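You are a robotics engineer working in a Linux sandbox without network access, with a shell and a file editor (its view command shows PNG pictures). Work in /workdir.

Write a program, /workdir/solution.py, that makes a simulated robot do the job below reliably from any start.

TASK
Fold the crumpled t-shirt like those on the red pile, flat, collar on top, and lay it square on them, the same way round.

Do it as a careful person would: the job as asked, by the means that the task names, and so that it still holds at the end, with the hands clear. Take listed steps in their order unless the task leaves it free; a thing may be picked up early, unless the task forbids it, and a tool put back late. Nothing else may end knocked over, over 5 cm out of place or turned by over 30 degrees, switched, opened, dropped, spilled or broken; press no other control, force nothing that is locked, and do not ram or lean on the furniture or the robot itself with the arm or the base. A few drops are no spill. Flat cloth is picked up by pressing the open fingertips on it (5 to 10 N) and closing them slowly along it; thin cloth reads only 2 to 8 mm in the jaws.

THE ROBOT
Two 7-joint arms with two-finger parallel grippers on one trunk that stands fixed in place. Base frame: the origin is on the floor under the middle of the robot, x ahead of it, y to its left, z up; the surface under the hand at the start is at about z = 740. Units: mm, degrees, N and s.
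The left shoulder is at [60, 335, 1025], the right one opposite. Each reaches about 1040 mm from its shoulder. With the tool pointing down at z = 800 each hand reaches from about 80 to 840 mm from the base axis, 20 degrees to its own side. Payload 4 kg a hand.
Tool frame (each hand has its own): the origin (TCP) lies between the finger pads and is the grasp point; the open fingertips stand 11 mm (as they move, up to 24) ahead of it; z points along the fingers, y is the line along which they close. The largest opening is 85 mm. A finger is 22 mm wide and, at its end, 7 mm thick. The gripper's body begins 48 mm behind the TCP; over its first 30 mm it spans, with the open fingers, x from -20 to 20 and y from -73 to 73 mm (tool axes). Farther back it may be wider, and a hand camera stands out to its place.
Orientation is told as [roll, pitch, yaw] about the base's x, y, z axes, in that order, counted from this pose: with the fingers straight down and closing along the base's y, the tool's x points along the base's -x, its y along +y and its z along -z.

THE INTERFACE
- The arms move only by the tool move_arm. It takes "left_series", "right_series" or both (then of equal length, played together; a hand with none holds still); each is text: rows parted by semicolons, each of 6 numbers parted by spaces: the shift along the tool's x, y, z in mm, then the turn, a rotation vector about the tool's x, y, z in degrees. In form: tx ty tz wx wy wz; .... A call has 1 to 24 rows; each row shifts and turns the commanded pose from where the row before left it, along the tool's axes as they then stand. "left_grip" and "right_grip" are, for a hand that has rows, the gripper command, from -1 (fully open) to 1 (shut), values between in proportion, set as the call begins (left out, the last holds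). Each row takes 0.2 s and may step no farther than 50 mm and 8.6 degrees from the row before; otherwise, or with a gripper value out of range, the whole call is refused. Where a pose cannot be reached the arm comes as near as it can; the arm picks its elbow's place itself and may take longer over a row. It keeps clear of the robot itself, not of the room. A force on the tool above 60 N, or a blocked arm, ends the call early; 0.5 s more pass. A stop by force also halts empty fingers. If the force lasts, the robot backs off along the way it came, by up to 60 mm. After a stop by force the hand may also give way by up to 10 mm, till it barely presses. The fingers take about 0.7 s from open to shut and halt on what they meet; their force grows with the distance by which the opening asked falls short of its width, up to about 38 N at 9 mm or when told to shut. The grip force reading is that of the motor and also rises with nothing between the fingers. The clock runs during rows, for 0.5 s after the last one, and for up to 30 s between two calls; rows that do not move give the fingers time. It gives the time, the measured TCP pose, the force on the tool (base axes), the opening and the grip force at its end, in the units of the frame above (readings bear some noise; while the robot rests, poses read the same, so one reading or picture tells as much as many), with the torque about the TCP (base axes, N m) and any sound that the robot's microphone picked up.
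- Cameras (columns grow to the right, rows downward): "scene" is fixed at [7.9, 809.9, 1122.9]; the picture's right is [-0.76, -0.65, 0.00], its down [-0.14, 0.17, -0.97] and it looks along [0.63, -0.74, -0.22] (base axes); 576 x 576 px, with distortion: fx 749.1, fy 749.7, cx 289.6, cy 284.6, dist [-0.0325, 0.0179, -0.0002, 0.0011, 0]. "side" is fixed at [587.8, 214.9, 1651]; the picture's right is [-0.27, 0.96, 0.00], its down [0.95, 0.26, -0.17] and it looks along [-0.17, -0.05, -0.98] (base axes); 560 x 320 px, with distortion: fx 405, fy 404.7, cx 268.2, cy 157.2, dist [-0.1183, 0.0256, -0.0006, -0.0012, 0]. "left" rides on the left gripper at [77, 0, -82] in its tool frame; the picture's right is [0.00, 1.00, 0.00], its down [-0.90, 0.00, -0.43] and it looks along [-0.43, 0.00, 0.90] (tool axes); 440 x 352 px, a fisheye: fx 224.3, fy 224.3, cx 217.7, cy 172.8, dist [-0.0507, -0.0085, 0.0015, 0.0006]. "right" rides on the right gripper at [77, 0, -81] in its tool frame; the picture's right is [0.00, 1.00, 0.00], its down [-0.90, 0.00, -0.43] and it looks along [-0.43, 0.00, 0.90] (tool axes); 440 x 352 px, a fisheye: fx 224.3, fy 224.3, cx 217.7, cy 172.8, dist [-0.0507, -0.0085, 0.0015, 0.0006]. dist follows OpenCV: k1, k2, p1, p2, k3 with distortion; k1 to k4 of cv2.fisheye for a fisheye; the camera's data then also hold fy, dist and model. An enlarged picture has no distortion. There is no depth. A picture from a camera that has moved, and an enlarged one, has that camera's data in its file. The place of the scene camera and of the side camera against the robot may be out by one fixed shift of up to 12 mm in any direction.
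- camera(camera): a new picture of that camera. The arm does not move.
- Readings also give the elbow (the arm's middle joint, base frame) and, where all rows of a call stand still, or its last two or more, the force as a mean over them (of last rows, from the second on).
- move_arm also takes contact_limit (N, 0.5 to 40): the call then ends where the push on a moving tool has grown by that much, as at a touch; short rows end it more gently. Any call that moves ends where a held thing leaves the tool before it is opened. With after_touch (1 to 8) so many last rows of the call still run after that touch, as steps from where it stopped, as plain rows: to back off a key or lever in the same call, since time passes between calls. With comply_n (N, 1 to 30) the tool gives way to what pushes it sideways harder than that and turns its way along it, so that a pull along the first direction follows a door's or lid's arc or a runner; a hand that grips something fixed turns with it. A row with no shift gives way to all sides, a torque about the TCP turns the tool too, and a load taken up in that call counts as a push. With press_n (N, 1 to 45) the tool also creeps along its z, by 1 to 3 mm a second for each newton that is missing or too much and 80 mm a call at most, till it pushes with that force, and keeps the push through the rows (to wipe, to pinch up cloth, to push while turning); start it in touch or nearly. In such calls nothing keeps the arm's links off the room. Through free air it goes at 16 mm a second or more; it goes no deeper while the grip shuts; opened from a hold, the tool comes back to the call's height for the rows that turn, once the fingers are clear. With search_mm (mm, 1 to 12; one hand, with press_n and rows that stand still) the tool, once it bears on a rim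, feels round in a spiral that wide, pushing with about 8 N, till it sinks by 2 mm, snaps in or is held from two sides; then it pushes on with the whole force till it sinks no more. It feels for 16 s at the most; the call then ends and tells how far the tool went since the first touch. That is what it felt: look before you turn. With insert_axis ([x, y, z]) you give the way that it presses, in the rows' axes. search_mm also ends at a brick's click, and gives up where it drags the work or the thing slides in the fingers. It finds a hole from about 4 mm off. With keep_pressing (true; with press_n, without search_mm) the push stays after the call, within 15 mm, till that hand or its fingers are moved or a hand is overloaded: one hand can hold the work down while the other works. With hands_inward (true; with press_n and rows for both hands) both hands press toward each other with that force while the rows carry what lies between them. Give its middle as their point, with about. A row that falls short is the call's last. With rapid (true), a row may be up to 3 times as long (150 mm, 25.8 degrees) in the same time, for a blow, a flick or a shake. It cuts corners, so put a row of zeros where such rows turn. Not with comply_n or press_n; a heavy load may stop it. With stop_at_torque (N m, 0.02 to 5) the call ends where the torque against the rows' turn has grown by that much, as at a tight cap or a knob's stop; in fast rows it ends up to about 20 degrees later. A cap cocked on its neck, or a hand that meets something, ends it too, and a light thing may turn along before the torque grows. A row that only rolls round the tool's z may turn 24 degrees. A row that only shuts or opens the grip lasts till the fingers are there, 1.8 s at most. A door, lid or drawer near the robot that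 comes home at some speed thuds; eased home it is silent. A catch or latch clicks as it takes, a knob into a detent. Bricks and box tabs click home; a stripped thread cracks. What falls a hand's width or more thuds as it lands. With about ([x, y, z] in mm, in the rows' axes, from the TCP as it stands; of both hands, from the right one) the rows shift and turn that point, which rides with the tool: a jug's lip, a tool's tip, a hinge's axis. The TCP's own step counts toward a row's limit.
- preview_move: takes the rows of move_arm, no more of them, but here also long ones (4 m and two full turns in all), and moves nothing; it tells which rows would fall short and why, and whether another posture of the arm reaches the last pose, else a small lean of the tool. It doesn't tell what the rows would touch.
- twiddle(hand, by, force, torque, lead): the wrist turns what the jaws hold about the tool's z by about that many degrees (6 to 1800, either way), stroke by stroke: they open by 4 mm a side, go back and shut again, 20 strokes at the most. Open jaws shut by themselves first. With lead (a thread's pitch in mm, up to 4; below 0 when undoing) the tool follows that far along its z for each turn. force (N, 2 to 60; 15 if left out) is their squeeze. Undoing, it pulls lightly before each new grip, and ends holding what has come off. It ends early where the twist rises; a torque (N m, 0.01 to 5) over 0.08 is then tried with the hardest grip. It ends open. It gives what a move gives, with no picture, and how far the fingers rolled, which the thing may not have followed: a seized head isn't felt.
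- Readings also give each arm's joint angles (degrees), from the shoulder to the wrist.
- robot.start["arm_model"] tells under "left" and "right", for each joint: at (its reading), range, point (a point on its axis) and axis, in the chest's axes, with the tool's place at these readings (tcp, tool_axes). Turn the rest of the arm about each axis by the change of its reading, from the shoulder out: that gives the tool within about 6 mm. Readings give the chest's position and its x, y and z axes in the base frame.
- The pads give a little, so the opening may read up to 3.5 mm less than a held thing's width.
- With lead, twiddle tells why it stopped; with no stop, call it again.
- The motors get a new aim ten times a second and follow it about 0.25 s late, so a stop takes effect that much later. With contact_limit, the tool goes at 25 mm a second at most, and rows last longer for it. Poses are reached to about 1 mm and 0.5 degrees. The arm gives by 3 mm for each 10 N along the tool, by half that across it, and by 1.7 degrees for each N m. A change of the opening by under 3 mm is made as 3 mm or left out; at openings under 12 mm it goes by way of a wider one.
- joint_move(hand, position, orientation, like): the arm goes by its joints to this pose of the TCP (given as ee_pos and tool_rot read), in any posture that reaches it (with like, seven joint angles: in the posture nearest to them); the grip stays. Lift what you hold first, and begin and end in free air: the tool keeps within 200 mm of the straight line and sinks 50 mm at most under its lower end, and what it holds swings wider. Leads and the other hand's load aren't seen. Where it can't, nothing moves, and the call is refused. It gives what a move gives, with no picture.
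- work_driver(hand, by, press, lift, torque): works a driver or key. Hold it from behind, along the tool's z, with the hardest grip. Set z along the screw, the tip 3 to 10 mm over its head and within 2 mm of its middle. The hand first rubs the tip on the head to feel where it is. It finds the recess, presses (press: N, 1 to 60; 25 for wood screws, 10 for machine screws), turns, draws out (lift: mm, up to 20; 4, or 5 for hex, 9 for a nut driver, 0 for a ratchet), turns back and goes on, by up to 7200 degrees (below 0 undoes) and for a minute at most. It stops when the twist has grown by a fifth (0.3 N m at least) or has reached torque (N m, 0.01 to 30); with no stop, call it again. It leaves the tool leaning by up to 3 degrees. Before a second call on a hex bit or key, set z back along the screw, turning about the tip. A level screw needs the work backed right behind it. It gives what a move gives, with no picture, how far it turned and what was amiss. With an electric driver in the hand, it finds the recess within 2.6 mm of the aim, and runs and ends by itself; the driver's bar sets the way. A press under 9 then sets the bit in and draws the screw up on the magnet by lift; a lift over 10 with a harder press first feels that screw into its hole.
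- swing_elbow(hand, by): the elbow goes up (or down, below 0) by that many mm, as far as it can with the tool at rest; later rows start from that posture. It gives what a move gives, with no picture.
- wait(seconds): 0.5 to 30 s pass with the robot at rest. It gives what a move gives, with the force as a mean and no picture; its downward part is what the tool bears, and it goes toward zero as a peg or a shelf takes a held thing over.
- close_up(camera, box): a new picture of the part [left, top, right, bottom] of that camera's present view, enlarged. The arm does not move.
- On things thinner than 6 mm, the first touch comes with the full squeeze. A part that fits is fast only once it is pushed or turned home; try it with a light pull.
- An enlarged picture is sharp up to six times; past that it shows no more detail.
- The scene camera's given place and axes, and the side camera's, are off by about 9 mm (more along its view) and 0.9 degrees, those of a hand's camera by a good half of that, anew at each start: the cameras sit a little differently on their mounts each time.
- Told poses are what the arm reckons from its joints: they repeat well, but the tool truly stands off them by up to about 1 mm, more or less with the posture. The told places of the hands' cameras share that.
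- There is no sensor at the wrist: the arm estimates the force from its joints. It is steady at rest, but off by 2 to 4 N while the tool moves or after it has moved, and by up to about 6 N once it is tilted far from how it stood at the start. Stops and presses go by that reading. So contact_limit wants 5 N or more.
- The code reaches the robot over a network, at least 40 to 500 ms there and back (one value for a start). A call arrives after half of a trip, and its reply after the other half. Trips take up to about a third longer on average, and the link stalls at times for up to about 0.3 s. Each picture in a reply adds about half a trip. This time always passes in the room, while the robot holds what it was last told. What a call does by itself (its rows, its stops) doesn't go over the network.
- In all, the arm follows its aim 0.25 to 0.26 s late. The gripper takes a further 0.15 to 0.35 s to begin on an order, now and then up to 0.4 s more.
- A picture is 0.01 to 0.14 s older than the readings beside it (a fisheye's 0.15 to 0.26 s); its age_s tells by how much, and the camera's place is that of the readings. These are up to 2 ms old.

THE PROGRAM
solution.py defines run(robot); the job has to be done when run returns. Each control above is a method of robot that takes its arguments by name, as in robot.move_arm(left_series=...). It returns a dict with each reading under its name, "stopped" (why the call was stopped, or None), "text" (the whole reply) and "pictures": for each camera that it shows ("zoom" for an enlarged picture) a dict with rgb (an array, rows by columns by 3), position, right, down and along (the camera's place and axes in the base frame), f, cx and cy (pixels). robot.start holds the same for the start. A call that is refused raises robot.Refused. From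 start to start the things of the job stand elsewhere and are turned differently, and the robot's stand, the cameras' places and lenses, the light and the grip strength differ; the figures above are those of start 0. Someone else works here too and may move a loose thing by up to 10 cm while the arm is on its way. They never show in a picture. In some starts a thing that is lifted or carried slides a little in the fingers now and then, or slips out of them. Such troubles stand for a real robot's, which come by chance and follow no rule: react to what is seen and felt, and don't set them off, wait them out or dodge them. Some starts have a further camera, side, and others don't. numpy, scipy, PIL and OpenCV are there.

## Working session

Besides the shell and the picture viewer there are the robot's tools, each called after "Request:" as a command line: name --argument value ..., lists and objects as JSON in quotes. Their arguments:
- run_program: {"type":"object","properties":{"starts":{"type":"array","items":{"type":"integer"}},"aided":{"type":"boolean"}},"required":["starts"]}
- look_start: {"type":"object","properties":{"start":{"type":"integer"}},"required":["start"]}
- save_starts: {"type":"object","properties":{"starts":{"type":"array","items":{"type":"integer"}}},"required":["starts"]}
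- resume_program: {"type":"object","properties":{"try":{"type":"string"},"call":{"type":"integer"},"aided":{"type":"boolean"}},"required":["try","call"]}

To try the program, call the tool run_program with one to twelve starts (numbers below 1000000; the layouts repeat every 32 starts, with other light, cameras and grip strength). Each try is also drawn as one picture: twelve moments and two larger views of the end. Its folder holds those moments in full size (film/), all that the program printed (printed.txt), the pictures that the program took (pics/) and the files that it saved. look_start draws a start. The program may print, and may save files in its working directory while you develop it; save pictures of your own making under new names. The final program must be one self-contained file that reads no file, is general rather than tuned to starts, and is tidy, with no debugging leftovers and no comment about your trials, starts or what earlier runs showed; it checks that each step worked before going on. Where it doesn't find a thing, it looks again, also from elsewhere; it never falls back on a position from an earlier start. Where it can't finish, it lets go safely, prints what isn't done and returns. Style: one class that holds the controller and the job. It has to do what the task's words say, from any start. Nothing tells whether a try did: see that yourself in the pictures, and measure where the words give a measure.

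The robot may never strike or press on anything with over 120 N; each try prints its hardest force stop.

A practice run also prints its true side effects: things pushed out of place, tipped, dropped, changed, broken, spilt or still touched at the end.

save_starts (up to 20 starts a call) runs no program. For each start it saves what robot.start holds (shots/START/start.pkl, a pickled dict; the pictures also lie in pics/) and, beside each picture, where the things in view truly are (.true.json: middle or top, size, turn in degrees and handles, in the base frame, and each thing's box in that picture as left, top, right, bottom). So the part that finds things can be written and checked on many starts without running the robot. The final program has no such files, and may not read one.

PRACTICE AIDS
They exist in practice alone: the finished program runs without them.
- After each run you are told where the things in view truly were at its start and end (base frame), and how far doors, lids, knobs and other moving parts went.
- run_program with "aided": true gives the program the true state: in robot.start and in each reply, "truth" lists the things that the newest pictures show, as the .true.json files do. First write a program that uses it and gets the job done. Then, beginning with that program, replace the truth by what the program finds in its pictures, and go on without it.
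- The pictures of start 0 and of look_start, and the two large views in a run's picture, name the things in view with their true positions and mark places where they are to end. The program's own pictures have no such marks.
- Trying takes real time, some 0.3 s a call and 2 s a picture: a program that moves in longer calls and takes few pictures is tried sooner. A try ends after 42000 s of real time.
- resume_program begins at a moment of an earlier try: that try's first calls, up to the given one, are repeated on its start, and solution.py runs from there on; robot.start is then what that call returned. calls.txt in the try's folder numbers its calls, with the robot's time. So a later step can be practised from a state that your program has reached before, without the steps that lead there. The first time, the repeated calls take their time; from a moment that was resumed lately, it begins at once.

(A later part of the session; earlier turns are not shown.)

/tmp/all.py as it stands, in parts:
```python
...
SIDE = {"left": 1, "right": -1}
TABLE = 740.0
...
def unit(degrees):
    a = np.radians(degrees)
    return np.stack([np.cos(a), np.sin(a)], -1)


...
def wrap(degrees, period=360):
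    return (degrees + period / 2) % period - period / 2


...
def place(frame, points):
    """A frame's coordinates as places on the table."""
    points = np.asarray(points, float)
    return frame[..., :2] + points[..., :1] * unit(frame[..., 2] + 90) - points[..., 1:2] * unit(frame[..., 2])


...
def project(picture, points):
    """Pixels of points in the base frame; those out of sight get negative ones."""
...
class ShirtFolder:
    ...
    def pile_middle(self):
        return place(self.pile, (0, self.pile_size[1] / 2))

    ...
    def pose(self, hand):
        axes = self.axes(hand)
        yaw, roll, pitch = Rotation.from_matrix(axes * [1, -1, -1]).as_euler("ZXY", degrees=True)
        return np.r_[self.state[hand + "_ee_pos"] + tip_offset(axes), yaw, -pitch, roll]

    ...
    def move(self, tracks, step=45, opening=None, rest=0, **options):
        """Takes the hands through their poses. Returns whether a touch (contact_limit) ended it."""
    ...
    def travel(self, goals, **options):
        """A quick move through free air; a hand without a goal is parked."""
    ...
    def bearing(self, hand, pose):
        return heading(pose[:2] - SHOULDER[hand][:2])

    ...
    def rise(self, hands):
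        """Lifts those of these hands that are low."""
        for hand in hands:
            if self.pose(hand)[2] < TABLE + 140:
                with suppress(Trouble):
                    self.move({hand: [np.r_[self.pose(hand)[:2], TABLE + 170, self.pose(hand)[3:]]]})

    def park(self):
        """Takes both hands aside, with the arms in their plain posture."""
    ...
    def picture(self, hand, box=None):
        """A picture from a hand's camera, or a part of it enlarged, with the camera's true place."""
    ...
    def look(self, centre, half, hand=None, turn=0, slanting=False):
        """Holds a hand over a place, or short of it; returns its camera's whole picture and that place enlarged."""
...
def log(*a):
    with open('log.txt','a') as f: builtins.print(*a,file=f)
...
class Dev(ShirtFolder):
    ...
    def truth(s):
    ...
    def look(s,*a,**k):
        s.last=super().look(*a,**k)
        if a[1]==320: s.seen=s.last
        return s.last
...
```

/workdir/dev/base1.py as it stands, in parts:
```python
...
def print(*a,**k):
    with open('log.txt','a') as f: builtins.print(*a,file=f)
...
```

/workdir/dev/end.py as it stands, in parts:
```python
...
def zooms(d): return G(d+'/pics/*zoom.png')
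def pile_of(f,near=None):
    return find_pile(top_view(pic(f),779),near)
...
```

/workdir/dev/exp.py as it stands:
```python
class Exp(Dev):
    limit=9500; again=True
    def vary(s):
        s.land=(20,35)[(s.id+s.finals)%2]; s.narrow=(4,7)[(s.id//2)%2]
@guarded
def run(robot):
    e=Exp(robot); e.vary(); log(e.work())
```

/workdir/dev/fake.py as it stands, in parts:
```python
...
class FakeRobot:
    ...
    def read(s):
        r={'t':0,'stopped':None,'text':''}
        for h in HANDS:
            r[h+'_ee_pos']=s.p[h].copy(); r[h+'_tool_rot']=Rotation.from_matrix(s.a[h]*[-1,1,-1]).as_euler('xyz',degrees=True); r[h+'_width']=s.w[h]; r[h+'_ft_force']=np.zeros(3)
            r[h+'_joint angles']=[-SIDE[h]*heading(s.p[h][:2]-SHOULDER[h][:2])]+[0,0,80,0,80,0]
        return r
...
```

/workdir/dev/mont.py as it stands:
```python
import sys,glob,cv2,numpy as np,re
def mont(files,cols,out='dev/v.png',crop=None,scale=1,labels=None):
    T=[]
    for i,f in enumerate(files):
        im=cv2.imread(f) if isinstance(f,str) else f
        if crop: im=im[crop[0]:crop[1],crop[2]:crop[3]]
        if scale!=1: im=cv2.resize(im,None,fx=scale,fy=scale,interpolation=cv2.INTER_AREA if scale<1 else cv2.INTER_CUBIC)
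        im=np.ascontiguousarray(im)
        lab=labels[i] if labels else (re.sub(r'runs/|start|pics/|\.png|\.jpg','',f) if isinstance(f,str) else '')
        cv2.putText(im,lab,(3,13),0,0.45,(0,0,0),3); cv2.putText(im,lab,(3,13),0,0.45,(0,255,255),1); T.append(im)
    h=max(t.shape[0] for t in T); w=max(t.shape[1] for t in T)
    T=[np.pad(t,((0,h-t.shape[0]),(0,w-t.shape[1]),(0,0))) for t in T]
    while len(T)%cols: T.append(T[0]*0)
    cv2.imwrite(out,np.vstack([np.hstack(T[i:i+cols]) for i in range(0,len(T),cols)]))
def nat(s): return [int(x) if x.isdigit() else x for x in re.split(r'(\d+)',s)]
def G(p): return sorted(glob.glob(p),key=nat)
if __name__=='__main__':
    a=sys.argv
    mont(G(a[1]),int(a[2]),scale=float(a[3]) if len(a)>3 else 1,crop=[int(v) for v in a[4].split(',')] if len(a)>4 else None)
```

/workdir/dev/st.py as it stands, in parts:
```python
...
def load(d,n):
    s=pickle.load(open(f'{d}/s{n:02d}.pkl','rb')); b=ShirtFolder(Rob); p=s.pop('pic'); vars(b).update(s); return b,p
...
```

View /workdir/dev/v.png

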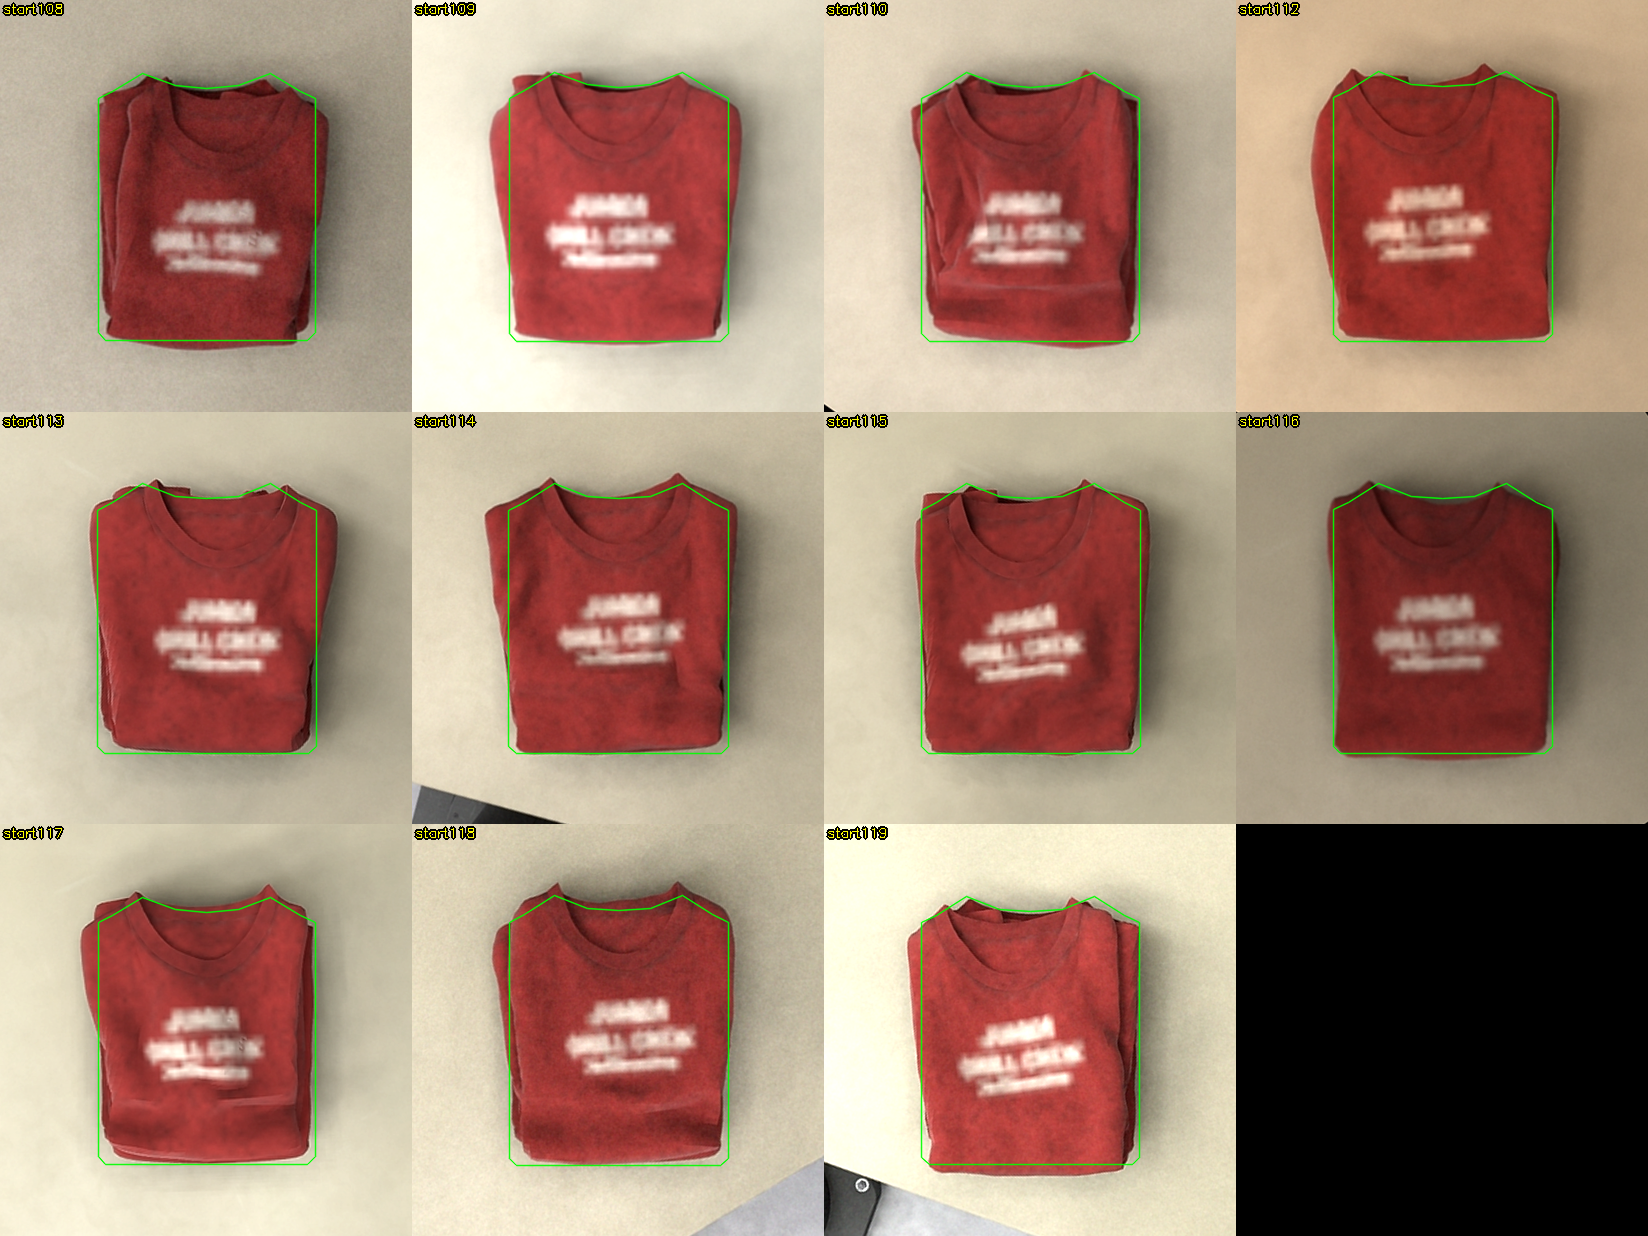

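```bash
cd /workdir && for d in runs/032_*; do echo $d $(wc -l < $d/calls.txt) $(tail -1 $d/calls.txt | cut -c1-60); done; tail -22 runs/032_start118/calls.txt | cut -c1-170; cat dev/src/y_dev.py; cat dev/mk.sh
```

```text
runs/032_start108 210 210 580.4 s move_arm
runs/032_start109 502 502 1377.9 s move_arm
runs/032_start110 932 932 2698.2 s move_arm
runs/032_start111 1440 1440 4142.3 s move_arm
runs/032_start112 293 293 770.6 s move_arm
runs/032_start113 174 174 459.4 s move_arm
runs/032_start114 1010 1010 2783.8 s move_arm
runs/032_start115 338 338 1043.5 s move_arm
runs/032_start116 345 345 1012.9 s move_arm
runs/032_start117 293 293 817.7 s move_arm
runs/032_start118 213 213 585.4 s move_arm
runs/032_start119 1031 1031 3207.8 s move_arm
192 526.8 s close_up
193 529.6 s move_arm
194 529.6 s camera
195 529.7 s close_up
196 535.0 s move_arm
197 542.1 s joint_move
198 550.8 s joint_move
199 552.1 s move_arm
200 552.1 s preview_move
201 553.6 s move_arm
202 557.1 s move_arm
203 562.7 s move_arm
204 568.1 s move_arm
205 570.6 s move_arm
206 573.7 s move_arm
207 576.2 s move_arm
208 577.3 s move_arm
209 581.0 s move_arm
210 581.1 s camera
211 581.2 s close_up
212 583.0 s move_arm
213 585.4 s move_arm

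import time,os,re,builtins,pickle,traceback,sys
np.set_printoptions(suppress=True,precision=1,linewidth=200)
def log(*a):
    with open('log.txt','a') as f: builtins.print(*a,file=f)
KEEP=('mounts','edges','pile','pile_size','pile_top','shirt_place','calls','held','shirt_length')
class Dev(ShirtFolder):
    limit=9000; again=False
    def __init__(s,robot):
        super().__init__(robot); s.t0=time.time(); s.n=0; s.calls=0; s.view=None; s.finals=0; s.known={}
        m=re.search(r'start(\d+)',os.getcwd()); s.id=int(m.group(1)) if m else -1
    def vary(s): pass
    def par(s): return ''
    def inspect(s):
        r=super().inspect(); s.shots=[s.last[1]]; t=s.truth(); s.finals+=1
        log('  * FINAL',s.finals,{k[-10:]:round(float(v),2) for k,v in r.items()},'pile',s.pile,s.pile_size,round(s.pile_top),'par',s.par())
        s.view=top_view(s.shots[0],s.pile_top+15); s.c=s.pile_middle; s.n+=1
        cv2.polylines(s.view,[to_cells(place(s.pile,packet_outline(*s.pile_size)))[:,::-1].round().astype(np.int32)],True,(0,255,0)); s.save(); s.view=None
        hand='left' if s.pile_middle[1]>0 else 'right'
        try:
            for turn in (SIDE[hand]*-80,):
                d=s.bearing(hand,s.pile_middle)+turn
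                s.travel({hand:np.r_[s.pile_middle-230*unit(d),TABLE+160,d+180,-42,0]},rest=2); w=s.picture(hand)
                q=project(w,np.c_[s.pile_middle+170*unit(np.arange(0,360,30)),np.tile([TABLE,TABLE+90],6)]); b=np.r_[np.clip(q.min(0),0,(440,352)),np.clip(q.max(0),0,(440,352))]
                s.shots.append(s.picture(hand,[int(v) for v in b]))
                s.rise([hand]); s.move({hand:[s.pose(hand)+[0,0,150,0,0,0]]})
        except Trouble as e: log('side view',e)
        s.park()
        pickle.dump({k:getattr(s,k) for k in KEEP+('shots',)}|{'truth':t,'r':r},open(f'final{s.finals}.pkl','wb'))
        s.vary()
        if s.again and time.time()-s.t0>s.limit-2600: log('ABORT done'); raise SystemExit
        return {'again':2} if s.again else r
    def fitted(s,shirt,frame,lines):
        r=super().fitted(shirt,frame,lines); log(f'  * fit {r[0]} { {k:round(float(v)) for k,v in r[2].items()} } len {r[1]:.0f} body {np.percentile(r[3],[50,70,90,100])} print {area(s.white):.0f}',within(r[0],middle(s.white)) if s.white.any() else ''); return r
    def can_fold(s,frame):
        r=super().can_fold(frame); log('  * can_fold',r); return r
    def fold_sides(s,frame):
        s.strip=super().fold_sides(frame); log('  * PACKET',s.n,s.strip,s.par()); return s.strip
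    def recover(s,trouble): log(f'  * trouble {trouble}'); return super().recover(trouble)
    def call(s,control,**kw):
        r=super().call(control,**kw); s.calls+=1; l=s.state
        if control in('camera','close_up'): return r
        if control=='preview_move':
            if 'fall short' in r['text']: log('      preview',r['text'][:250])
            return r
        if time.time()-s.t0>s.limit: log('ABORT time'); raise SystemExit
        st=[f.name for f in traceback.extract_stack()[:-1] if f.filename==traceback.extract_stack()[-1].filename and f.name not in('run','work','move','<genexpr>')]
        n=max([v.count(';')+1 for k,v in kw.items() if k.endswith('series')]+[0])
        log(f"[{time.time()-s.t0:5.0f}] #{s.calls} t={l['t']:.1f} {'>'.join(st[-3:])} {n}r {(l['stopped'] or '')[:90]}",*[f"{h[0].upper()}{s.pose(h).round().astype(int).tolist()} F{l[h+'_ft_force']} w{l[h+'_width']} q{np.round(l[h+'_joint angles']).astype(int).tolist()}".replace(', ',',') for h in HANDS if h+'_series' in kw or kw.get('hand')==h])
        for ln in r['text'].split('\n'):
            if not re.match(r'(t:|left_|right_|chest|left joints|right joints|stop)',ln): log('      !',ln[:200])
        return r
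    def truth(s):
        t=s.state.get('truth')
        if t is None: return None
        if isinstance(t,dict): t=t['things']
        out=None
        for x in t:
            if 'lies_open' in x: log('   truth',{k:v for k,v in x.items() if k not in('name','box')}); out=x
            elif 'yaw' in x:
                k=x['centre'][2]>760; v=np.r_[x['centre'][:2],x['yaw']]
                if k not in s.known or np.abs(v-s.known[k]).max()>2: log('  * PILE',k,v,'was',s.known.get(k)); s.known[k]=v
        return out
    def see_shirt(s,height=3):
        shirt,white=super().see_shirt(); s.white=white; t=s.truth(); s.n+=1
        s.view=top_view(s.seen[1],743); s.c=middle(shirt) if shirt.any() else s.pile_middle; s.save()
        pickle.dump({k:getattr(s,k) for k in KEEP}|{'pic':s.seen[1],'truth':t},open(f's{s.n:02d}.pkl','wb'))
        log(f'  * SEE {s.n} at call {s.calls} area {area(shirt):.0f} print {area(white):.0f}'); return shirt,white
    def save(s):
        c=to_cells(s.c).astype(int)+200
        cv2.imwrite(f'c{s.n:02d}.png',np.pad(s.view,((200,200),(200,200),(0,0)))[c[0]-160:c[0]+160,c[1]-160:c[1]+160,::-1])
    def pinch(s,plans,opening,thickness=0):
        plan=plans[0] if plans else {}
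        fr=[(f.f_code.co_name,f.f_locals) for f,_ in traceback.walk_stack(sys._getframe())]
        op=[('hem' if v['by_hem'] else 'shoulders') if n=='lay_flat' else 'tuck' if n=='fold_sides' else n for n,v in fr if n in('take_back','draw_out','spread','lay_flat','turn_over','fold_sides')]
        op=op[-1].replace('fold_in_','') if op else 'stack'; log('  * OP',op,s.last_lay,s.par())
        if s.view is not None:
            for h,p in plan.items():
                a,b=(tuple(int(v) for v in to_cells(p[1][:2]+k*opening/2*unit(p[1][3]+90))[::-1]) for k in(1,-1))
                cv2.line(s.view,a,b,(0,255,0) if h=='left' else (0,160,255),2)
            c=to_cells(s.c).astype(int); cv2.putText(s.view,op,(int(c[1])-145,int(c[0])+152),0,0.6,(0,0,255),2); s.save()
        return super().pinch(plans,opening,thickness)
    def plans_for(s,tracks,give,drift=LOOSE_DRIFT):
        r=super().plans_for(tracks,give,drift); log(f'      plan {list(tracks)} {r[0][1]:.1f} {r[0][2]:.1f}'); return r
    def look(s,*a,**k):
        s.last=super().look(*a,**k)
        if a[1]==320: s.seen=s.last
        return s.last
def guarded(f):
    def run(robot):
        try: f(robot)
        except (Exception,SystemExit): log(traceback.format_exc())
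    return run
cd /workdir; cat dev/src/*.py ${1:-dev/exp.py} > solution.py; python3 -m py_compile solution.py; date
```

View /workdir/runs/032_start118/film.png

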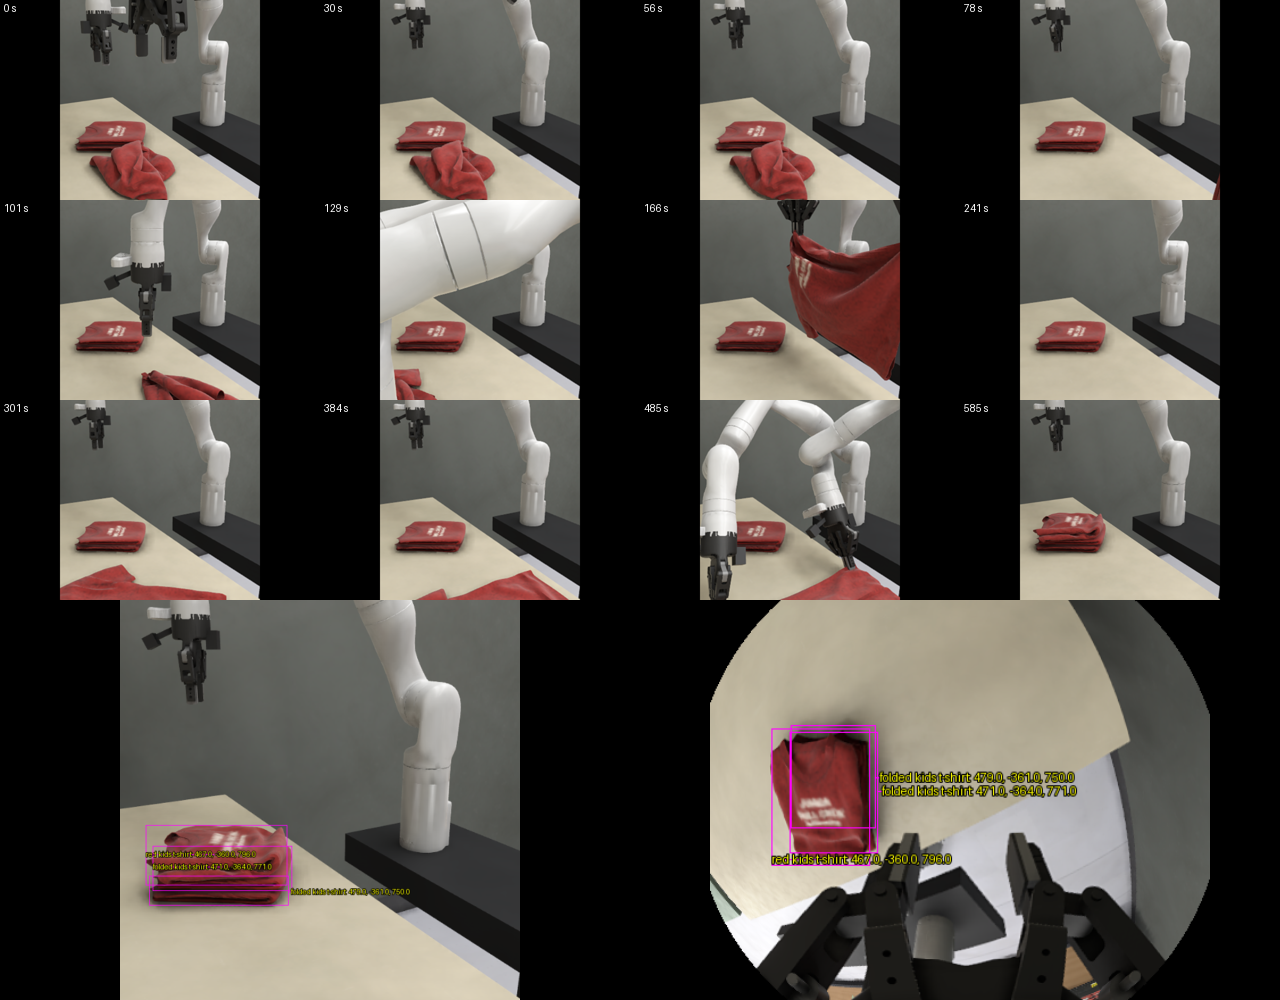

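```bash
cd /workdir && cat dev/lib.py | head -60; cat > dev/frames.py <<'E'
from end import *
import json
out={}
for d in G('runs/03[12]_*'):
    try:
        Z=zooms(d); f0=pile_of(Z[7]); mid=lambda f:place(f[0],(0,f[1][1]/2)); f1=pile_of(Z[-2],mid(f0)) or f0
        out[int(d.split('start')[1])]=[f1[0].round(1).tolist(),f1[1].round(1).tolist()]
    except Exception as e: print(d,e)
print('PILES=',out)
E
python3 dev/frames.py | tee dev/piles.txt; tail -5 runs/032_start117/calls.txt
```

```text
import sys,glob,json,pickle,time
sys.path.insert(0,'/workdir/dev')
from mont import mont,G
open('/tmp/all.py','w').write(''.join(open(f).read() for f in sorted(glob.glob('/workdir/dev/src/*.py')))); exec(compile(open('/tmp/all.py').read(),'/tmp/all.py','exec'))
def pic(f):
    p=json.load(open(f[:-4]+'.json')); p['rgb']=cv2.imread(f)[:,:,::-1].copy(); return p
def crop(v,c,h=160):
    c=to_cells(c).astype(int)+300
    return np.ascontiguousarray(np.pad(v,((300,300),(300,300),(0,0)))[c[0]-h:c[0]+h,c[1]-h:c[1]+h])
def draw(v,pts,col=(0,255,0),closed=True):
    cv2.polylines(v,[np.round(to_cells(pts)[:,::-1]*8).astype(np.int32)],closed,col,1,cv2.LINE_AA,3)
def dot(v,p,col=(0,255,0),r=3): cv2.circle(v,tuple(int(x) for x in to_cells(p)[::-1]),r,col,-1)
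PILES= {96: [[704.9, -23.2, -6.2], [173.5, 214.0]], 97: [[504.0, -387.5, -19.6], [175.7, 216.8]], 98: [[731.3, -184.4, 29.7], [174.3, 214.1]], 99: [[532.7, -14.2, 4.1], [175.5, 216.2]], 100: [[619.5, -409.2, -32.7], [178.8, 221.5]], 101: [[704.5, -198.1, -3.9], [174.2, 215.3]], 102: [[741.4, -141.0, -32.0], [172.5, 213.6]], 103: [[726.9, 77.2, -21.5], [177.7, 219.2]], 104: [[617.4, -384.5, -22.4], [175.8, 217.0]], 105: [[501.6, 41.5, -27.1], [174.9, 216.9]], 106: [[594.9, 18.0, -5.2], [172.9, 213.1]], 107: [[645.2, -397.4, 22.2], [174.9, 215.4]], 108: [[582.5, -319.7, -0.3], [173.6, 214.0]], 109: [[508.2, -309.5, 1.6], [175.2, 215.6]], 110: [[504.0, 113.9, 1.5], [174.3, 214.9]], 111: [[578.4, 100.5, 17.3], [176.9, 218.3]], 112: [[706.0, -435.0, 10.1], [175.4, 216.2]], 113: [[745.8, -217.0, 28.7], [175.4, 215.8]], 114: [[528.4, -47.7, 15.1], [175.6, 215.9]], 115: [[602.6, -269.1, 23.8], [175.3, 215.8]], 116: [[827.3, -307.3, -27.9], [175.0, 216.0]], 117: [[648.1, 90.6, -23.9], [173.3, 214.0]], 118: [[557.1, -426.4, -31.3], [175.0, 215.7]], 119: [[598.3, -355.1, 19.7], [174.3, 214.7]]}
289 813.1 s move_arm
290 813.2 s camera
291 813.4 s close_up
292 815.5 s move_arm
293 817.7 s move_arm
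```

```bash
cd /workdir && cat dev/piles.txt > dev/exp.py && cat >> dev/exp.py <<'E'
def shots(s,tag):
    hand='left' if s.pile_middle[1]>0 else 'right'
    out=[s.look(s.pile_middle,200)[1]]; log('SHOT',tag); t=s.truth()
    try:
        for d in (s.pile[2]+90,s.pile[2]-90):
            if abs(wrap(d+180-s.bearing(hand,s.pile_middle)))>140: continue
            s.travel({hand:np.r_[s.pile_middle-260*unit(d),TABLE+300,d+180,-42,0]})
            s.travel({hand:np.r_[s.pile_middle-260*unit(d),TABLE+70,d+180,-50,0]},rest=2); w=s.picture(hand)
            q=project(w,np.c_[s.pile_middle+140*unit(np.arange(0,360,30)),np.tile([TABLE,TABLE+100],6)]); b=np.r_[np.clip(q.min(0),0,(440,352)),np.clip(q.max(0),0,(440,352))]
            out.append(s.picture(hand,[int(v) for v in b]))
            s.move({hand:[s.pose(hand)+[0,0,230,0,0,0]]})
    except Trouble as e: log('side view',e)
    pickle.dump({'shots':out,'truth':t,'pile':s.pile,'size':s.pile_size},open(f'x_{tag}.pkl','wb'))
def hands(s,down,z,lean=0,across=45):
    return [(*place(s.pile,(side*across,down)),z,s.pile[2],lean,0) for side in (1,-1)]
@guarded
def run(robot):
    s=Dev(robot); s.limit=20000
    s.pile,s.pile_size=map(np.array,PILES[s.id]); s.pile_top=778; s.edges=np.array([[200.,-800],[1000,600]])
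    hand='left' if s.pile_middle[1]>0 else 'right'
    shots(s,'0')
    def P(a,d,z): return np.array([*place(s.pile,(a,d)),z,s.pile[2],0,0])
    # pats
    s.travel({hand:P(-45,195,s.pile_top+120)},opening=35)
    for a,d in ((-45,195),(45,195),(45,170),(-45,170)):
        s.move({hand:[P(a,d,s.pile_top+60)]})
        s.move({hand:[P(a,d,s.pile_top+5)]},step=10,contact_limit=6)
        s.move({hand:[P(a,d,s.pile_top+60)]})
    s.rise([hand]); shots(s,'1')
    s.travel({hand:P(-45,140,s.pile_top+120)},opening=35)
    for a in (-45,45):
        s.move({hand:[P(a,140,s.pile_top+60)]})
        s.move({hand:[P(a,140,s.pile_top+24),P(a,235,s.pile_top+22)]},step=10,contact_limit=8)
        s.move({hand:[P(a,240,s.pile_top+70)]})
    s.rise([hand]); shots(s,'2')
    s.travel({hand:P(-45,140,s.pile_top+120)},opening=35)
    for a,d in ((-58,130),(58,130),(58,85),(-58,85),(-58,40),(58,40)):
        s.move({hand:[P(a,d,s.pile_top+60)]})
        s.move({hand:[P(a,d,s.pile_top+5)]},step=10,contact_limit=6)
        s.move({hand:[P(a,d,s.pile_top+60)]})
    s.rise([hand]); shots(s,'3')
    s.park()
E
sh dev/mk.sh
```

```text
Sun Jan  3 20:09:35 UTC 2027
```

Request:
resume_program --try "032_start118" --call 213 --aided true

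```text
start 118: the program ran to its end; ended at 737 s after 95 calls; force stops 0; side effects: none; picture: runs/033_start118/film.png
truly, at the start (base frame, mm): red kids t-shirt middle [497.0, -137.0, 766.0], its own corners (two of the hem, then the upper outer ends) [[514.0, -145.0, 741.0], [487.0, -84.0, 741.0], [469.0, -46.0, 745.0], [555.0, -217.0, 741.0]], the middle of its top edge [510.0, -22.0, 741.0], 24% lying open; folded kids t-shirt middle [471.0, -364.0, 771.0], turned -121.0 degrees; folded kids t-shirt middle [479.0, -361.0, 750.0], turned -123.0 degrees
truly, at the end (base frame, mm): red kids t-shirt middle [436.0, -337.0, 792.0], its own corners (two of the hem, then the upper outer ends) [[579.0, -343.0, 790.0], [533.0, -427.0, 803.0], [471.0, -342.0, 798.0], [450.0, -383.0, 799.0]], the middle of its top edge [516.0, -345.0, 791.0], 27% lying open; folded kids t-shirt middle [471.0, -364.0, 771.0], turned -121.0 degrees; folded kids t-shirt middle [479.0, -361.0, 750.0], turned -123.0 degrees
```

```bash
cd /workdir && ls runs/033_start118 && cut -c1-230 runs/033_start118/log.txt | grep -v travel | head -120
```

```text
calls.txt
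film
film.png
log.txt
pics
printed.txt
solution.py
x_0.pkl
x_1.pkl
x_2.pkl
x_3.pkl
SHOT 0
   truth {'centre': [467.0, -360.0, 796.0], 'corners': [[351.0, -381.0, 803.0], [512.0, -486.0, 793.0], [591.0, -318.0, 785.0], [420.0, -252.0, 807.0]], 'top_z': 819.0, 'own_corners': [[587.0, -350.0, 785.0], [541.0, -426.0, 794.0
  * PILE True [ 471. -364. -121.] was None
[    8] #8 t=595.8 shots 6r  R[329,-593,1041,-121,-50,0] F[-0.5,1.0,-1.1] w85.2 q[-56,32,30,84,-43,111,-33]
[   15] #13 t=603.1 shots 6r  R[599,-147,895,38,-21,13] F[-0.6,-0.6,0.9] w85.2 q[15,68,-9,18,4,117,21]
      ! right hand out of reach, approached as far as the arm can: row 3 (row 3: joint 6 at its end (1 is at the shoulder); short by 29.0 mm and 0.0 degrees)
side view the right hand fell short
[   18] #15 t=608.5  2r  R[366,-364,838,-31,0,0] F[0.1,0.3,1.9] w35.6 q[2,17,10,127,-5,36,-19]
[   36] #16 t=611.4  6r stopped in row 6 (right hand): the force on the tool changed by as much as was asked; the  R[367,-363,789,-31,0,0] F[-0.3,-1.5,4.6] w35.6 q[0,24,8,130,-8,25,-17]
[   44] #17 t=612.4  2r  R[367,-364,837,-32,0,0] F[-0.6,-1.5,-0.3] w35.6 q[2,17,10,127,-5,36,-19]
[   46] #18 t=613.7  3r  R[414,-286,838,-31,0,0] F[-0.4,-1.0,0.6] w35.6 q[14,22,9,119,-5,40,-33]
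[   69] #19 t=616.6  6r stopped in row 6 (right hand): the force on the tool changed by as much as was asked; the  R[414,-287,790,-31,0,0] F[-0.1,-0.7,4.2] w35.6 q[12,28,7,122,-7,30,-31]
[   79] #20 t=617.6  2r  R[413,-286,837,-31,0,0] F[-0.8,-0.2,0.0] w35.6 q[14,22,9,120,-5,39,-33]
[   80] #21 t=618.4  1r  R[436,-299,838,-31,0,0] F[-0.9,0.1,0.3] w35.6 q[11,24,9,115,-6,41,-30]
[  122] #22 t=621.3  6r stopped in row 6 (right hand): the force on the tool changed by as much as was asked; the  R[436,-300,790,-31,0,0] F[-0.4,-0.2,4.1] w35.6 q[10,30,8,118,-7,33,-28]
[  135] #23 t=622.3  2r  R[435,-299,838,-31,0,0] F[-0.2,-0.4,0.6] w35.6 q[12,24,9,116,-5,41,-30]
[  135] #24 t=623.5  3r  R[389,-377,838,-31,0,0] F[0.9,0.3,1.2] w35.6 q[0,20,10,123,-6,38,-17]
[  159] #25 t=626.4  6r stopped in row 6 (right hand): the force on the tool changed by as much as was asked; the  R[389,-376,790,-31,0,0] F[-1.5,-1.0,4.7] w35.6 q[-2,26,8,126,-8,28,-15]
[  171] #26 t=627.4  2r  R[388,-376,837,-31,0,0] F[-0.4,0.2,0.3] w35.6 q[0,20,10,123,-6,38,-17]
[  175] #27 t=628.5 rise 2r  R[388,-376,911,-31,0,0] F[0.0,-0.5,0.5] w35.6 q[1,11,11,117,-3,52,-20]
SHOT 1
   truth {'centre': [466.0, -359.0, 795.0], 'corners': [[341.0, -375.0, 785.0], [512.0, -486.0, 794.0], [591.0, -319.0, 785.0], [414.0, -248.0, 794.0]], 'top_z': 817.0, 'own_corners': [[587.0, -350.0, 785.0], [540.0, -425.0, 795.0
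[  183] #35 t=636.5 shots 6r  R[329,-592,1040,-121,-50,0] F[-1.1,0.0,0.3] w85.2 q[-56,32,30,84,-43,111,-33]
[  189] #40 t=642.8 shots 6r  R[600,-149,896,38,-21,13] F[-0.6,-1.1,0.6] w85.2 q[16,68,-5,18,1,118,22]
      ! right hand out of reach, approached as far as the arm can: row 3 (row 3: joint 6 at its end (1 is at the shoulder); short by 29.0 mm and 0.0 degrees)
side view the right hand fell short
[  192] #42 t=647.4  2r  R[414,-392,838,-31,0,0] F[-0.5,-1.3,0.8] w35.6 q[-2,22,11,118,-6,40,-15]
[  254] #43 t=653.9  14r  R[332,-343,800,-31,0,0] F[0.0,-0.3,0.4] w35.6 q[5,20,10,136,-7,24,-21]
[  263] #44 t=654.8  2r  R[329,-341,848,-31,0,0] F[0.2,0.0,-0.1] w35.6 q[7,11,11,133,-4,36,-24]
[  269] #45 t=657.0  4r  R[461,-315,837,-31,0,0] F[-0.2,0.4,0.9] w35.6 q[9,27,10,111,-7,43,-26]
[  379] #46 t=663.5  14r  R[381,-265,799,-31,0,0] F[-0.6,-1.4,0.6] w35.6 q[18,24,9,127,-8,29,-35]
[  392] #47 t=664.5  2r  R[374,-264,849,-31,0,0] F[-0.5,-0.2,0.7] w35.6 q[21,17,11,124,-5,39,-38]
[  397] #48 t=665.4 rise 2r  R[375,-264,909,-31,0,0] F[0.8,-0.9,-1.2] w35.6 q[22,10,12,118,-3,52,-40]
SHOT 2
   truth {'centre': [435.0, -337.0, 794.0], 'corners': [[326.0, -370.0, 782.0], [502.0, -478.0, 785.0], [587.0, -310.0, 796.0], [384.0, -234.0, 766.0]], 'top_z': 833.0, 'own_corners': [[579.0, -342.0, 789.0], [532.0, -427.0, 803.0
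[  404] #56 t=672.7 shots 6r  R[331,-593,1041,-121,-50,0] F[-0.9,1.2,-1.4] w84.8 q[-56,31,29,84,-43,110,-33]
[  410] #61 t=680.1 shots 6r  R[600,-148,907,38,-20,12] F[-1.6,-1.2,0.3] w84.8 q[17,66,3,19,-6,117,23]
      ! right hand out of reach, approached as far as the arm can: row 3 (row 3: joint 6 at its end (1 is at the shoulder); short by 18.0 mm and 1.0 degrees)
side view the right hand fell short
[  413] #63 t=685.3  2r  R[415,-408,838,-31,0,0] F[-0.6,0.8,2.0] w34.8 q[2,23,20,118,-12,41,-7]
[  442] #64 t=688.3  6r stopped in row 6 (right hand): the force on the tool changed by as much as was asked; the  R[416,-409,789,-31,0,0] F[-0.5,-0.8,3.4] w35.2 q[-1,29,16,121,-15,32,-3]
[  453] #65 t=689.3  2r  R[415,-409,838,-31,0,0] F[-0.7,-0.3,-0.2] w34.8 q[2,23,19,118,-12,40,-7]
[  456] #66 t=691.2  3r  R[476,-310,837,-31,0,0] F[-0.6,-0.4,0.5] w34.8 q[16,28,18,108,-12,45,-22]
[  483] #67 t=694.0  6r stopped in row 6 (right hand): the force on the tool changed by as much as was asked; the  R[476,-309,792,-31,0,0] F[-0.1,-0.6,4.4] w35.2 q[14,34,16,111,-14,38,-21]
[  495] #68 t=695.7  2r  R[476,-308,837,-31,0,0] F[-0.6,-1.2,0.9] w34.8 q[15,28,18,109,-12,45,-22]
[  496] #69 t=696.8  2r  R[515,-333,837,-32,0,0] F[-1.0,0.5,0.8] w34.8 q[12,32,18,101,-12,49,-20]
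[  514] #70 t=700.0  6r stopped in row 6 (right hand): the force on the tool changed by as much as was asked; the  R[514,-332,786,-31,0,0] F[-1.7,-0.2,3.7] w35.2 q[10,37,16,104,-14,41,-18]
[  525] #71 t=700.9  2r  R[514,-332,837,-31,0,0] F[0.3,-0.9,0.2] w35.2 q[11,32,17,101,-12,49,-20]
[  528] #72 t=702.1  3r  R[454,-432,838,-31,0,0] F[0.8,0.4,1.4] w34.8 q[-2,27,17,110,-12,44,-5]
[  557] #73 t=705.0  6r stopped in row 6 (right hand): the force on the tool changed by as much as was asked; the  R[455,-432,789,-31,0,0] F[-0.7,-0.4,4.1] w34.8 q[-4,33,15,113,-14,36,-4]
[  566] #74 t=706.0  2r  R[454,-432,837,-31,0,0] F[-0.1,-0.5,-0.4] w34.8 q[-2,27,18,110,-11,44,-6]
[  566] #75 t=706.9  2r  R[494,-455,838,-31,-1,0] F[-0.7,-0.5,0.5] w34.8 q[-5,32,17,101,-12,49,-4]
[  577] #76 t=709.6  6r  R[493,-455,785,-31,0,0] F[-0.6,0.2,5.0] w35.2 q[-6,37,15,104,-14,40,-2]
[  586] #77 t=710.6  2r  R[492,-455,837,-32,0,0] F[-0.2,0.2,0.0] w34.8 q[-5,32,17,102,-12,48,-4]
[  586] #78 t=711.9  3r  R[553,-356,837,-31,0,0] F[0.2,-0.9,0.9] w34.8 q[7,37,16,92,-12,53,-18]
[  600] #79 t=715.0  6r stopped in row 6 (right hand): the force on the tool changed by as much as was asked; the  R[554,-356,785,-32,0,0] F[-1.5,-1.2,4.5] w34.8 q[6,41,15,96,-14,45,-16]
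[  608] #80 t=715.9  2r  R[552,-356,837,-31,0,0] F[-0.2,-0.9,-0.9] w34.8 q[7,36,16,93,-12,53,-18]
[  609] #81 t=716.9 rise 2r  R[552,-356,910,-31,0,0] F[-0.2,0.7,0.2] w34.8 q[8,31,17,87,-10,64,-20]
SHOT 3
   truth {'centre': [436.0, -337.0, 792.0], 'corners': [[326.0, -370.0, 783.0], [502.0, -478.0, 785.0], [587.0, -310.0, 796.0], [384.0, -233.0, 766.0]], 'top_z': 822.0, 'own_corners': [[579.0, -343.0, 790.0], [533.0, -427.0, 803.0
[  616] #89 t=726.0 shots 6r  R[331,-593,1040,-121,-50,0] F[-0.5,0.5,-0.1] w85.2 q[-56,32,29,84,-43,111,-33]
[  622] #94 t=733.3 shots 6r  R[601,-147,907,38,-20,12] F[-1.0,-1.4,0.8] w85.2 q[17,67,2,19,-6,118,23]
      ! right hand out of reach, approached as far as the arm can: row 3 (row 3: joint 6 at its end (1 is at the shoulder); short by 18.0 mm and 1.0 degrees)
side view the right hand fell short
```

```bash
cd /workdir && cat > dev/xs.py <<'E'
from lib import *
T=[];L=[]
for d in G(sys.argv[1]):
  for f in G(d+'/x_*.pkl'):
    x=pickle.load(open(f,'rb'))
    for k in range(3):
        im=np.zeros((400,520,3),np.uint8)
        if k<len(x['shots']):
            a=x['shots'][k]['rgb'][:,:,::-1]; s=min(400/a.shape[0],520/a.shape[1]); a=cv2.resize(a,None,fx=s,fy=s); im[:a.shape[0],:a.shape[1]]=a[:400,:520]
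        T.append(im); L.append(f[9:])
mont(T,3,labels=L,scale=float(sys.argv[2]) if len(sys.argv)>2 else 1)
E
python3 dev/xs.py 'runs/033_*' 0.85
```

```text
(no output)
```

View /workdir/dev/v.png

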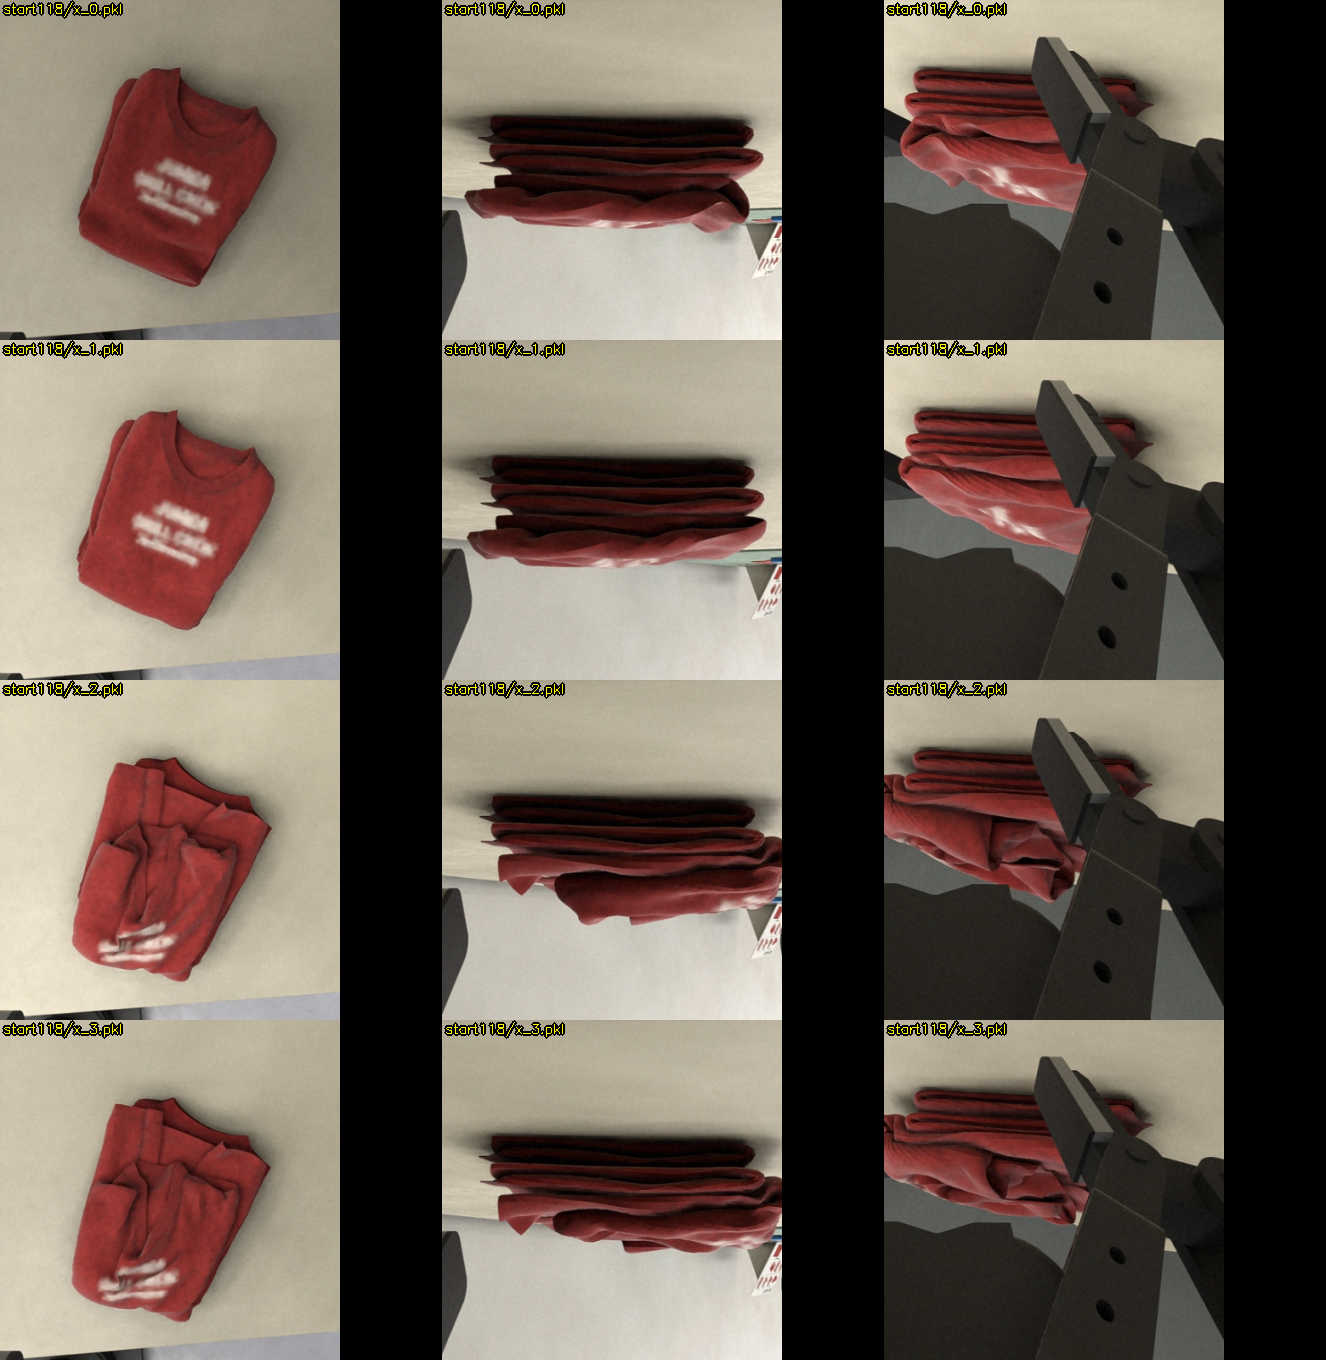

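```bash
cd /workdir && grep truth runs/033_start118/log.txt | head -2; python3 - <<'E'
s=open('/workdir/dev/exp.py').read()
i=s.index("    shots(s,'0')")
s=s[:i]+'''    def P(a,d,z): return np.array([*place(s.pile,(a,d)),z,s.pile[2],0,0])
    def pats(L,tag,opening=35):
        s.travel({hand:P(*L[0],s.pile_top+120)},opening=opening)
        for a,d in L:
            s.move({hand:[P(a,d,s.pile_top+60)]})
            s.move({hand:[P(a,d,s.pile_top+5)]},step=10,contact_limit=6)
            s.move({hand:[P(a,d,s.pile_top+60)]})
        s.rise([hand]); shots(s,tag)
    if s.id!=118: shots(s,'0')
    pats(((-45,188),(45,188)),'1')
    pats(((-45,145),(45,145),(45,100),(-45,100)),'2')
    pats(((-55,55),(55,55)),'3')
    pats(((-55,25),(55,25),(0,80),(0,130)),'4')
    s.park()
'''
s=s.replace("for d in (s.pile[2]+90,s.pile[2]-90):","for d in (s.pile[2]-90*SIDE[hand],):").replace("            if abs(wrap(d+180-s.bearing(hand,s.pile_middle)))>140: continue\n","")
open('/workdir/dev/exp.py','w').write(s)
E
sh dev/mk.sh
```

```text
   truth {'centre': [467.0, -360.0, 796.0], 'corners': [[351.0, -381.0, 803.0], [512.0, -486.0, 793.0], [591.0, -318.0, 785.0], [420.0, -252.0, 807.0]], 'top_z': 819.0, 'own_corners': [[587.0, -350.0, 785.0], [541.0, -426.0, 794.0], [492.0, -372.0, 805.0], [481.0, -420.0, 802.0]], 'lies_open': 0.26, 'neck': [564.0, -415.0, 787.0]}
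   truth {'centre': [466.0, -359.0, 795.0], 'corners': [[341.0, -375.0, 785.0], [512.0, -486.0, 794.0], [591.0, -319.0, 785.0], [414.0, -248.0, 794.0]], 'top_z': 817.0, 'own_corners': [[587.0, -350.0, 785.0], [540.0, -425.0, 795.0], [491.0, -372.0, 805.0], [480.0, -420.0, 802.0]], 'lies_open': 0.27, 'neck': [563.0, -414.0, 787.0]}
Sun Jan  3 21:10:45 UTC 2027
```

Request:
resume_program --try "032_start118" --call 213 --aided true

```text
start 118: the program ran to its end; ended at 699 s after 77 calls; force stops 0; side effects: none; picture: runs/034_start118/film.png
truly, at the start (base frame, mm): red kids t-shirt middle [497.0, -137.0, 766.0], its own corners (two of the hem, then the upper outer ends) [[514.0, -145.0, 741.0], [487.0, -84.0, 741.0], [469.0, -46.0, 745.0], [555.0, -217.0, 741.0]], the middle of its top edge [510.0, -22.0, 741.0], 24% lying open; folded kids t-shirt middle [471.0, -364.0, 771.0], turned -121.0 degrees; folded kids t-shirt middle [479.0, -361.0, 750.0], turned -123.0 degrees
truly, at the end (base frame, mm): red kids t-shirt middle [466.0, -360.0, 793.0], its own corners (two of the hem, then the upper outer ends) [[587.0, -350.0, 785.0], [541.0, -428.0, 789.0], [492.0, -374.0, 799.0], [477.0, -423.0, 795.0]], the middle of its top edge [564.0, -416.0, 785.0], 27% lying open; folded kids t-shirt middle [471.0, -364.0, 771.0], turned -121.0 degrees; folded kids t-shirt middle [479.0, -361.0, 750.0], turned -123.0 degrees
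```

```bash
cd /workdir && grep -E 'truth|SHOT|PILE|side view' runs/034_start118/log.txt; sed -i 's/for k in range(3)/for k in range(2)/; s/mont(T,3/mont(T,4/; s/520/400/g' dev/xs.py; python3 dev/xs.py 'runs/034_*' 1
```

```text
SHOT 1
   truth {'centre': [467.0, -360.0, 795.0], 'corners': [[342.0, -375.0, 787.0], [512.0, -486.0, 793.0], [591.0, -318.0, 785.0], [414.0, -249.0, 794.0]], 'top_z': 817.0, 'own_corners': [[587.0, -350.0, 785.0], [541.0, -426.0, 794.0], [492.0, -372.0, 805.0], [481.0, -420.0, 802.0]], 'lies_open': 0.27, 'neck': [564.0, -415.0, 787.0]}
  * PILE True [ 471. -364. -121.] was None
SHOT 2
   truth {'centre': [466.0, -360.0, 794.0], 'corners': [[341.0, -377.0, 785.0], [512.0, -487.0, 795.0], [591.0, -318.0, 785.0], [413.0, -248.0, 794.0]], 'top_z': 813.0, 'own_corners': [[587.0, -349.0, 786.0], [541.0, -427.0, 793.0], [492.0, -374.0, 800.0], [478.0, -423.0, 796.0]], 'lies_open': 0.27, 'neck': [563.0, -415.0, 787.0]}
SHOT 3
   truth {'centre': [466.0, -360.0, 793.0], 'corners': [[341.0, -377.0, 785.0], [513.0, -486.0, 792.0], [592.0, -328.0, 788.0], [413.0, -248.0, 794.0]], 'top_z': 811.0, 'own_corners': [[587.0, -350.0, 785.0], [541.0, -428.0, 791.0], [493.0, -374.0, 800.0], [477.0, -423.0, 795.0]], 'lies_open': 0.27, 'neck': [564.0, -416.0, 785.0]}
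SHOT 4
   truth {'centre': [466.0, -360.0, 793.0], 'corners': [[341.0, -377.0, 785.0], [512.0, -489.0, 790.0], [592.0, -328.0, 786.0], [413.0, -248.0, 793.0]], 'top_z': 809.0, 'own_corners': [[587.0, -350.0, 785.0], [541.0, -428.0, 789.0], [492.0, -374.0, 799.0], [477.0, -423.0, 795.0]], 'lies_open': 0.27, 'neck': [564.0, -416.0, 785.0]}
```

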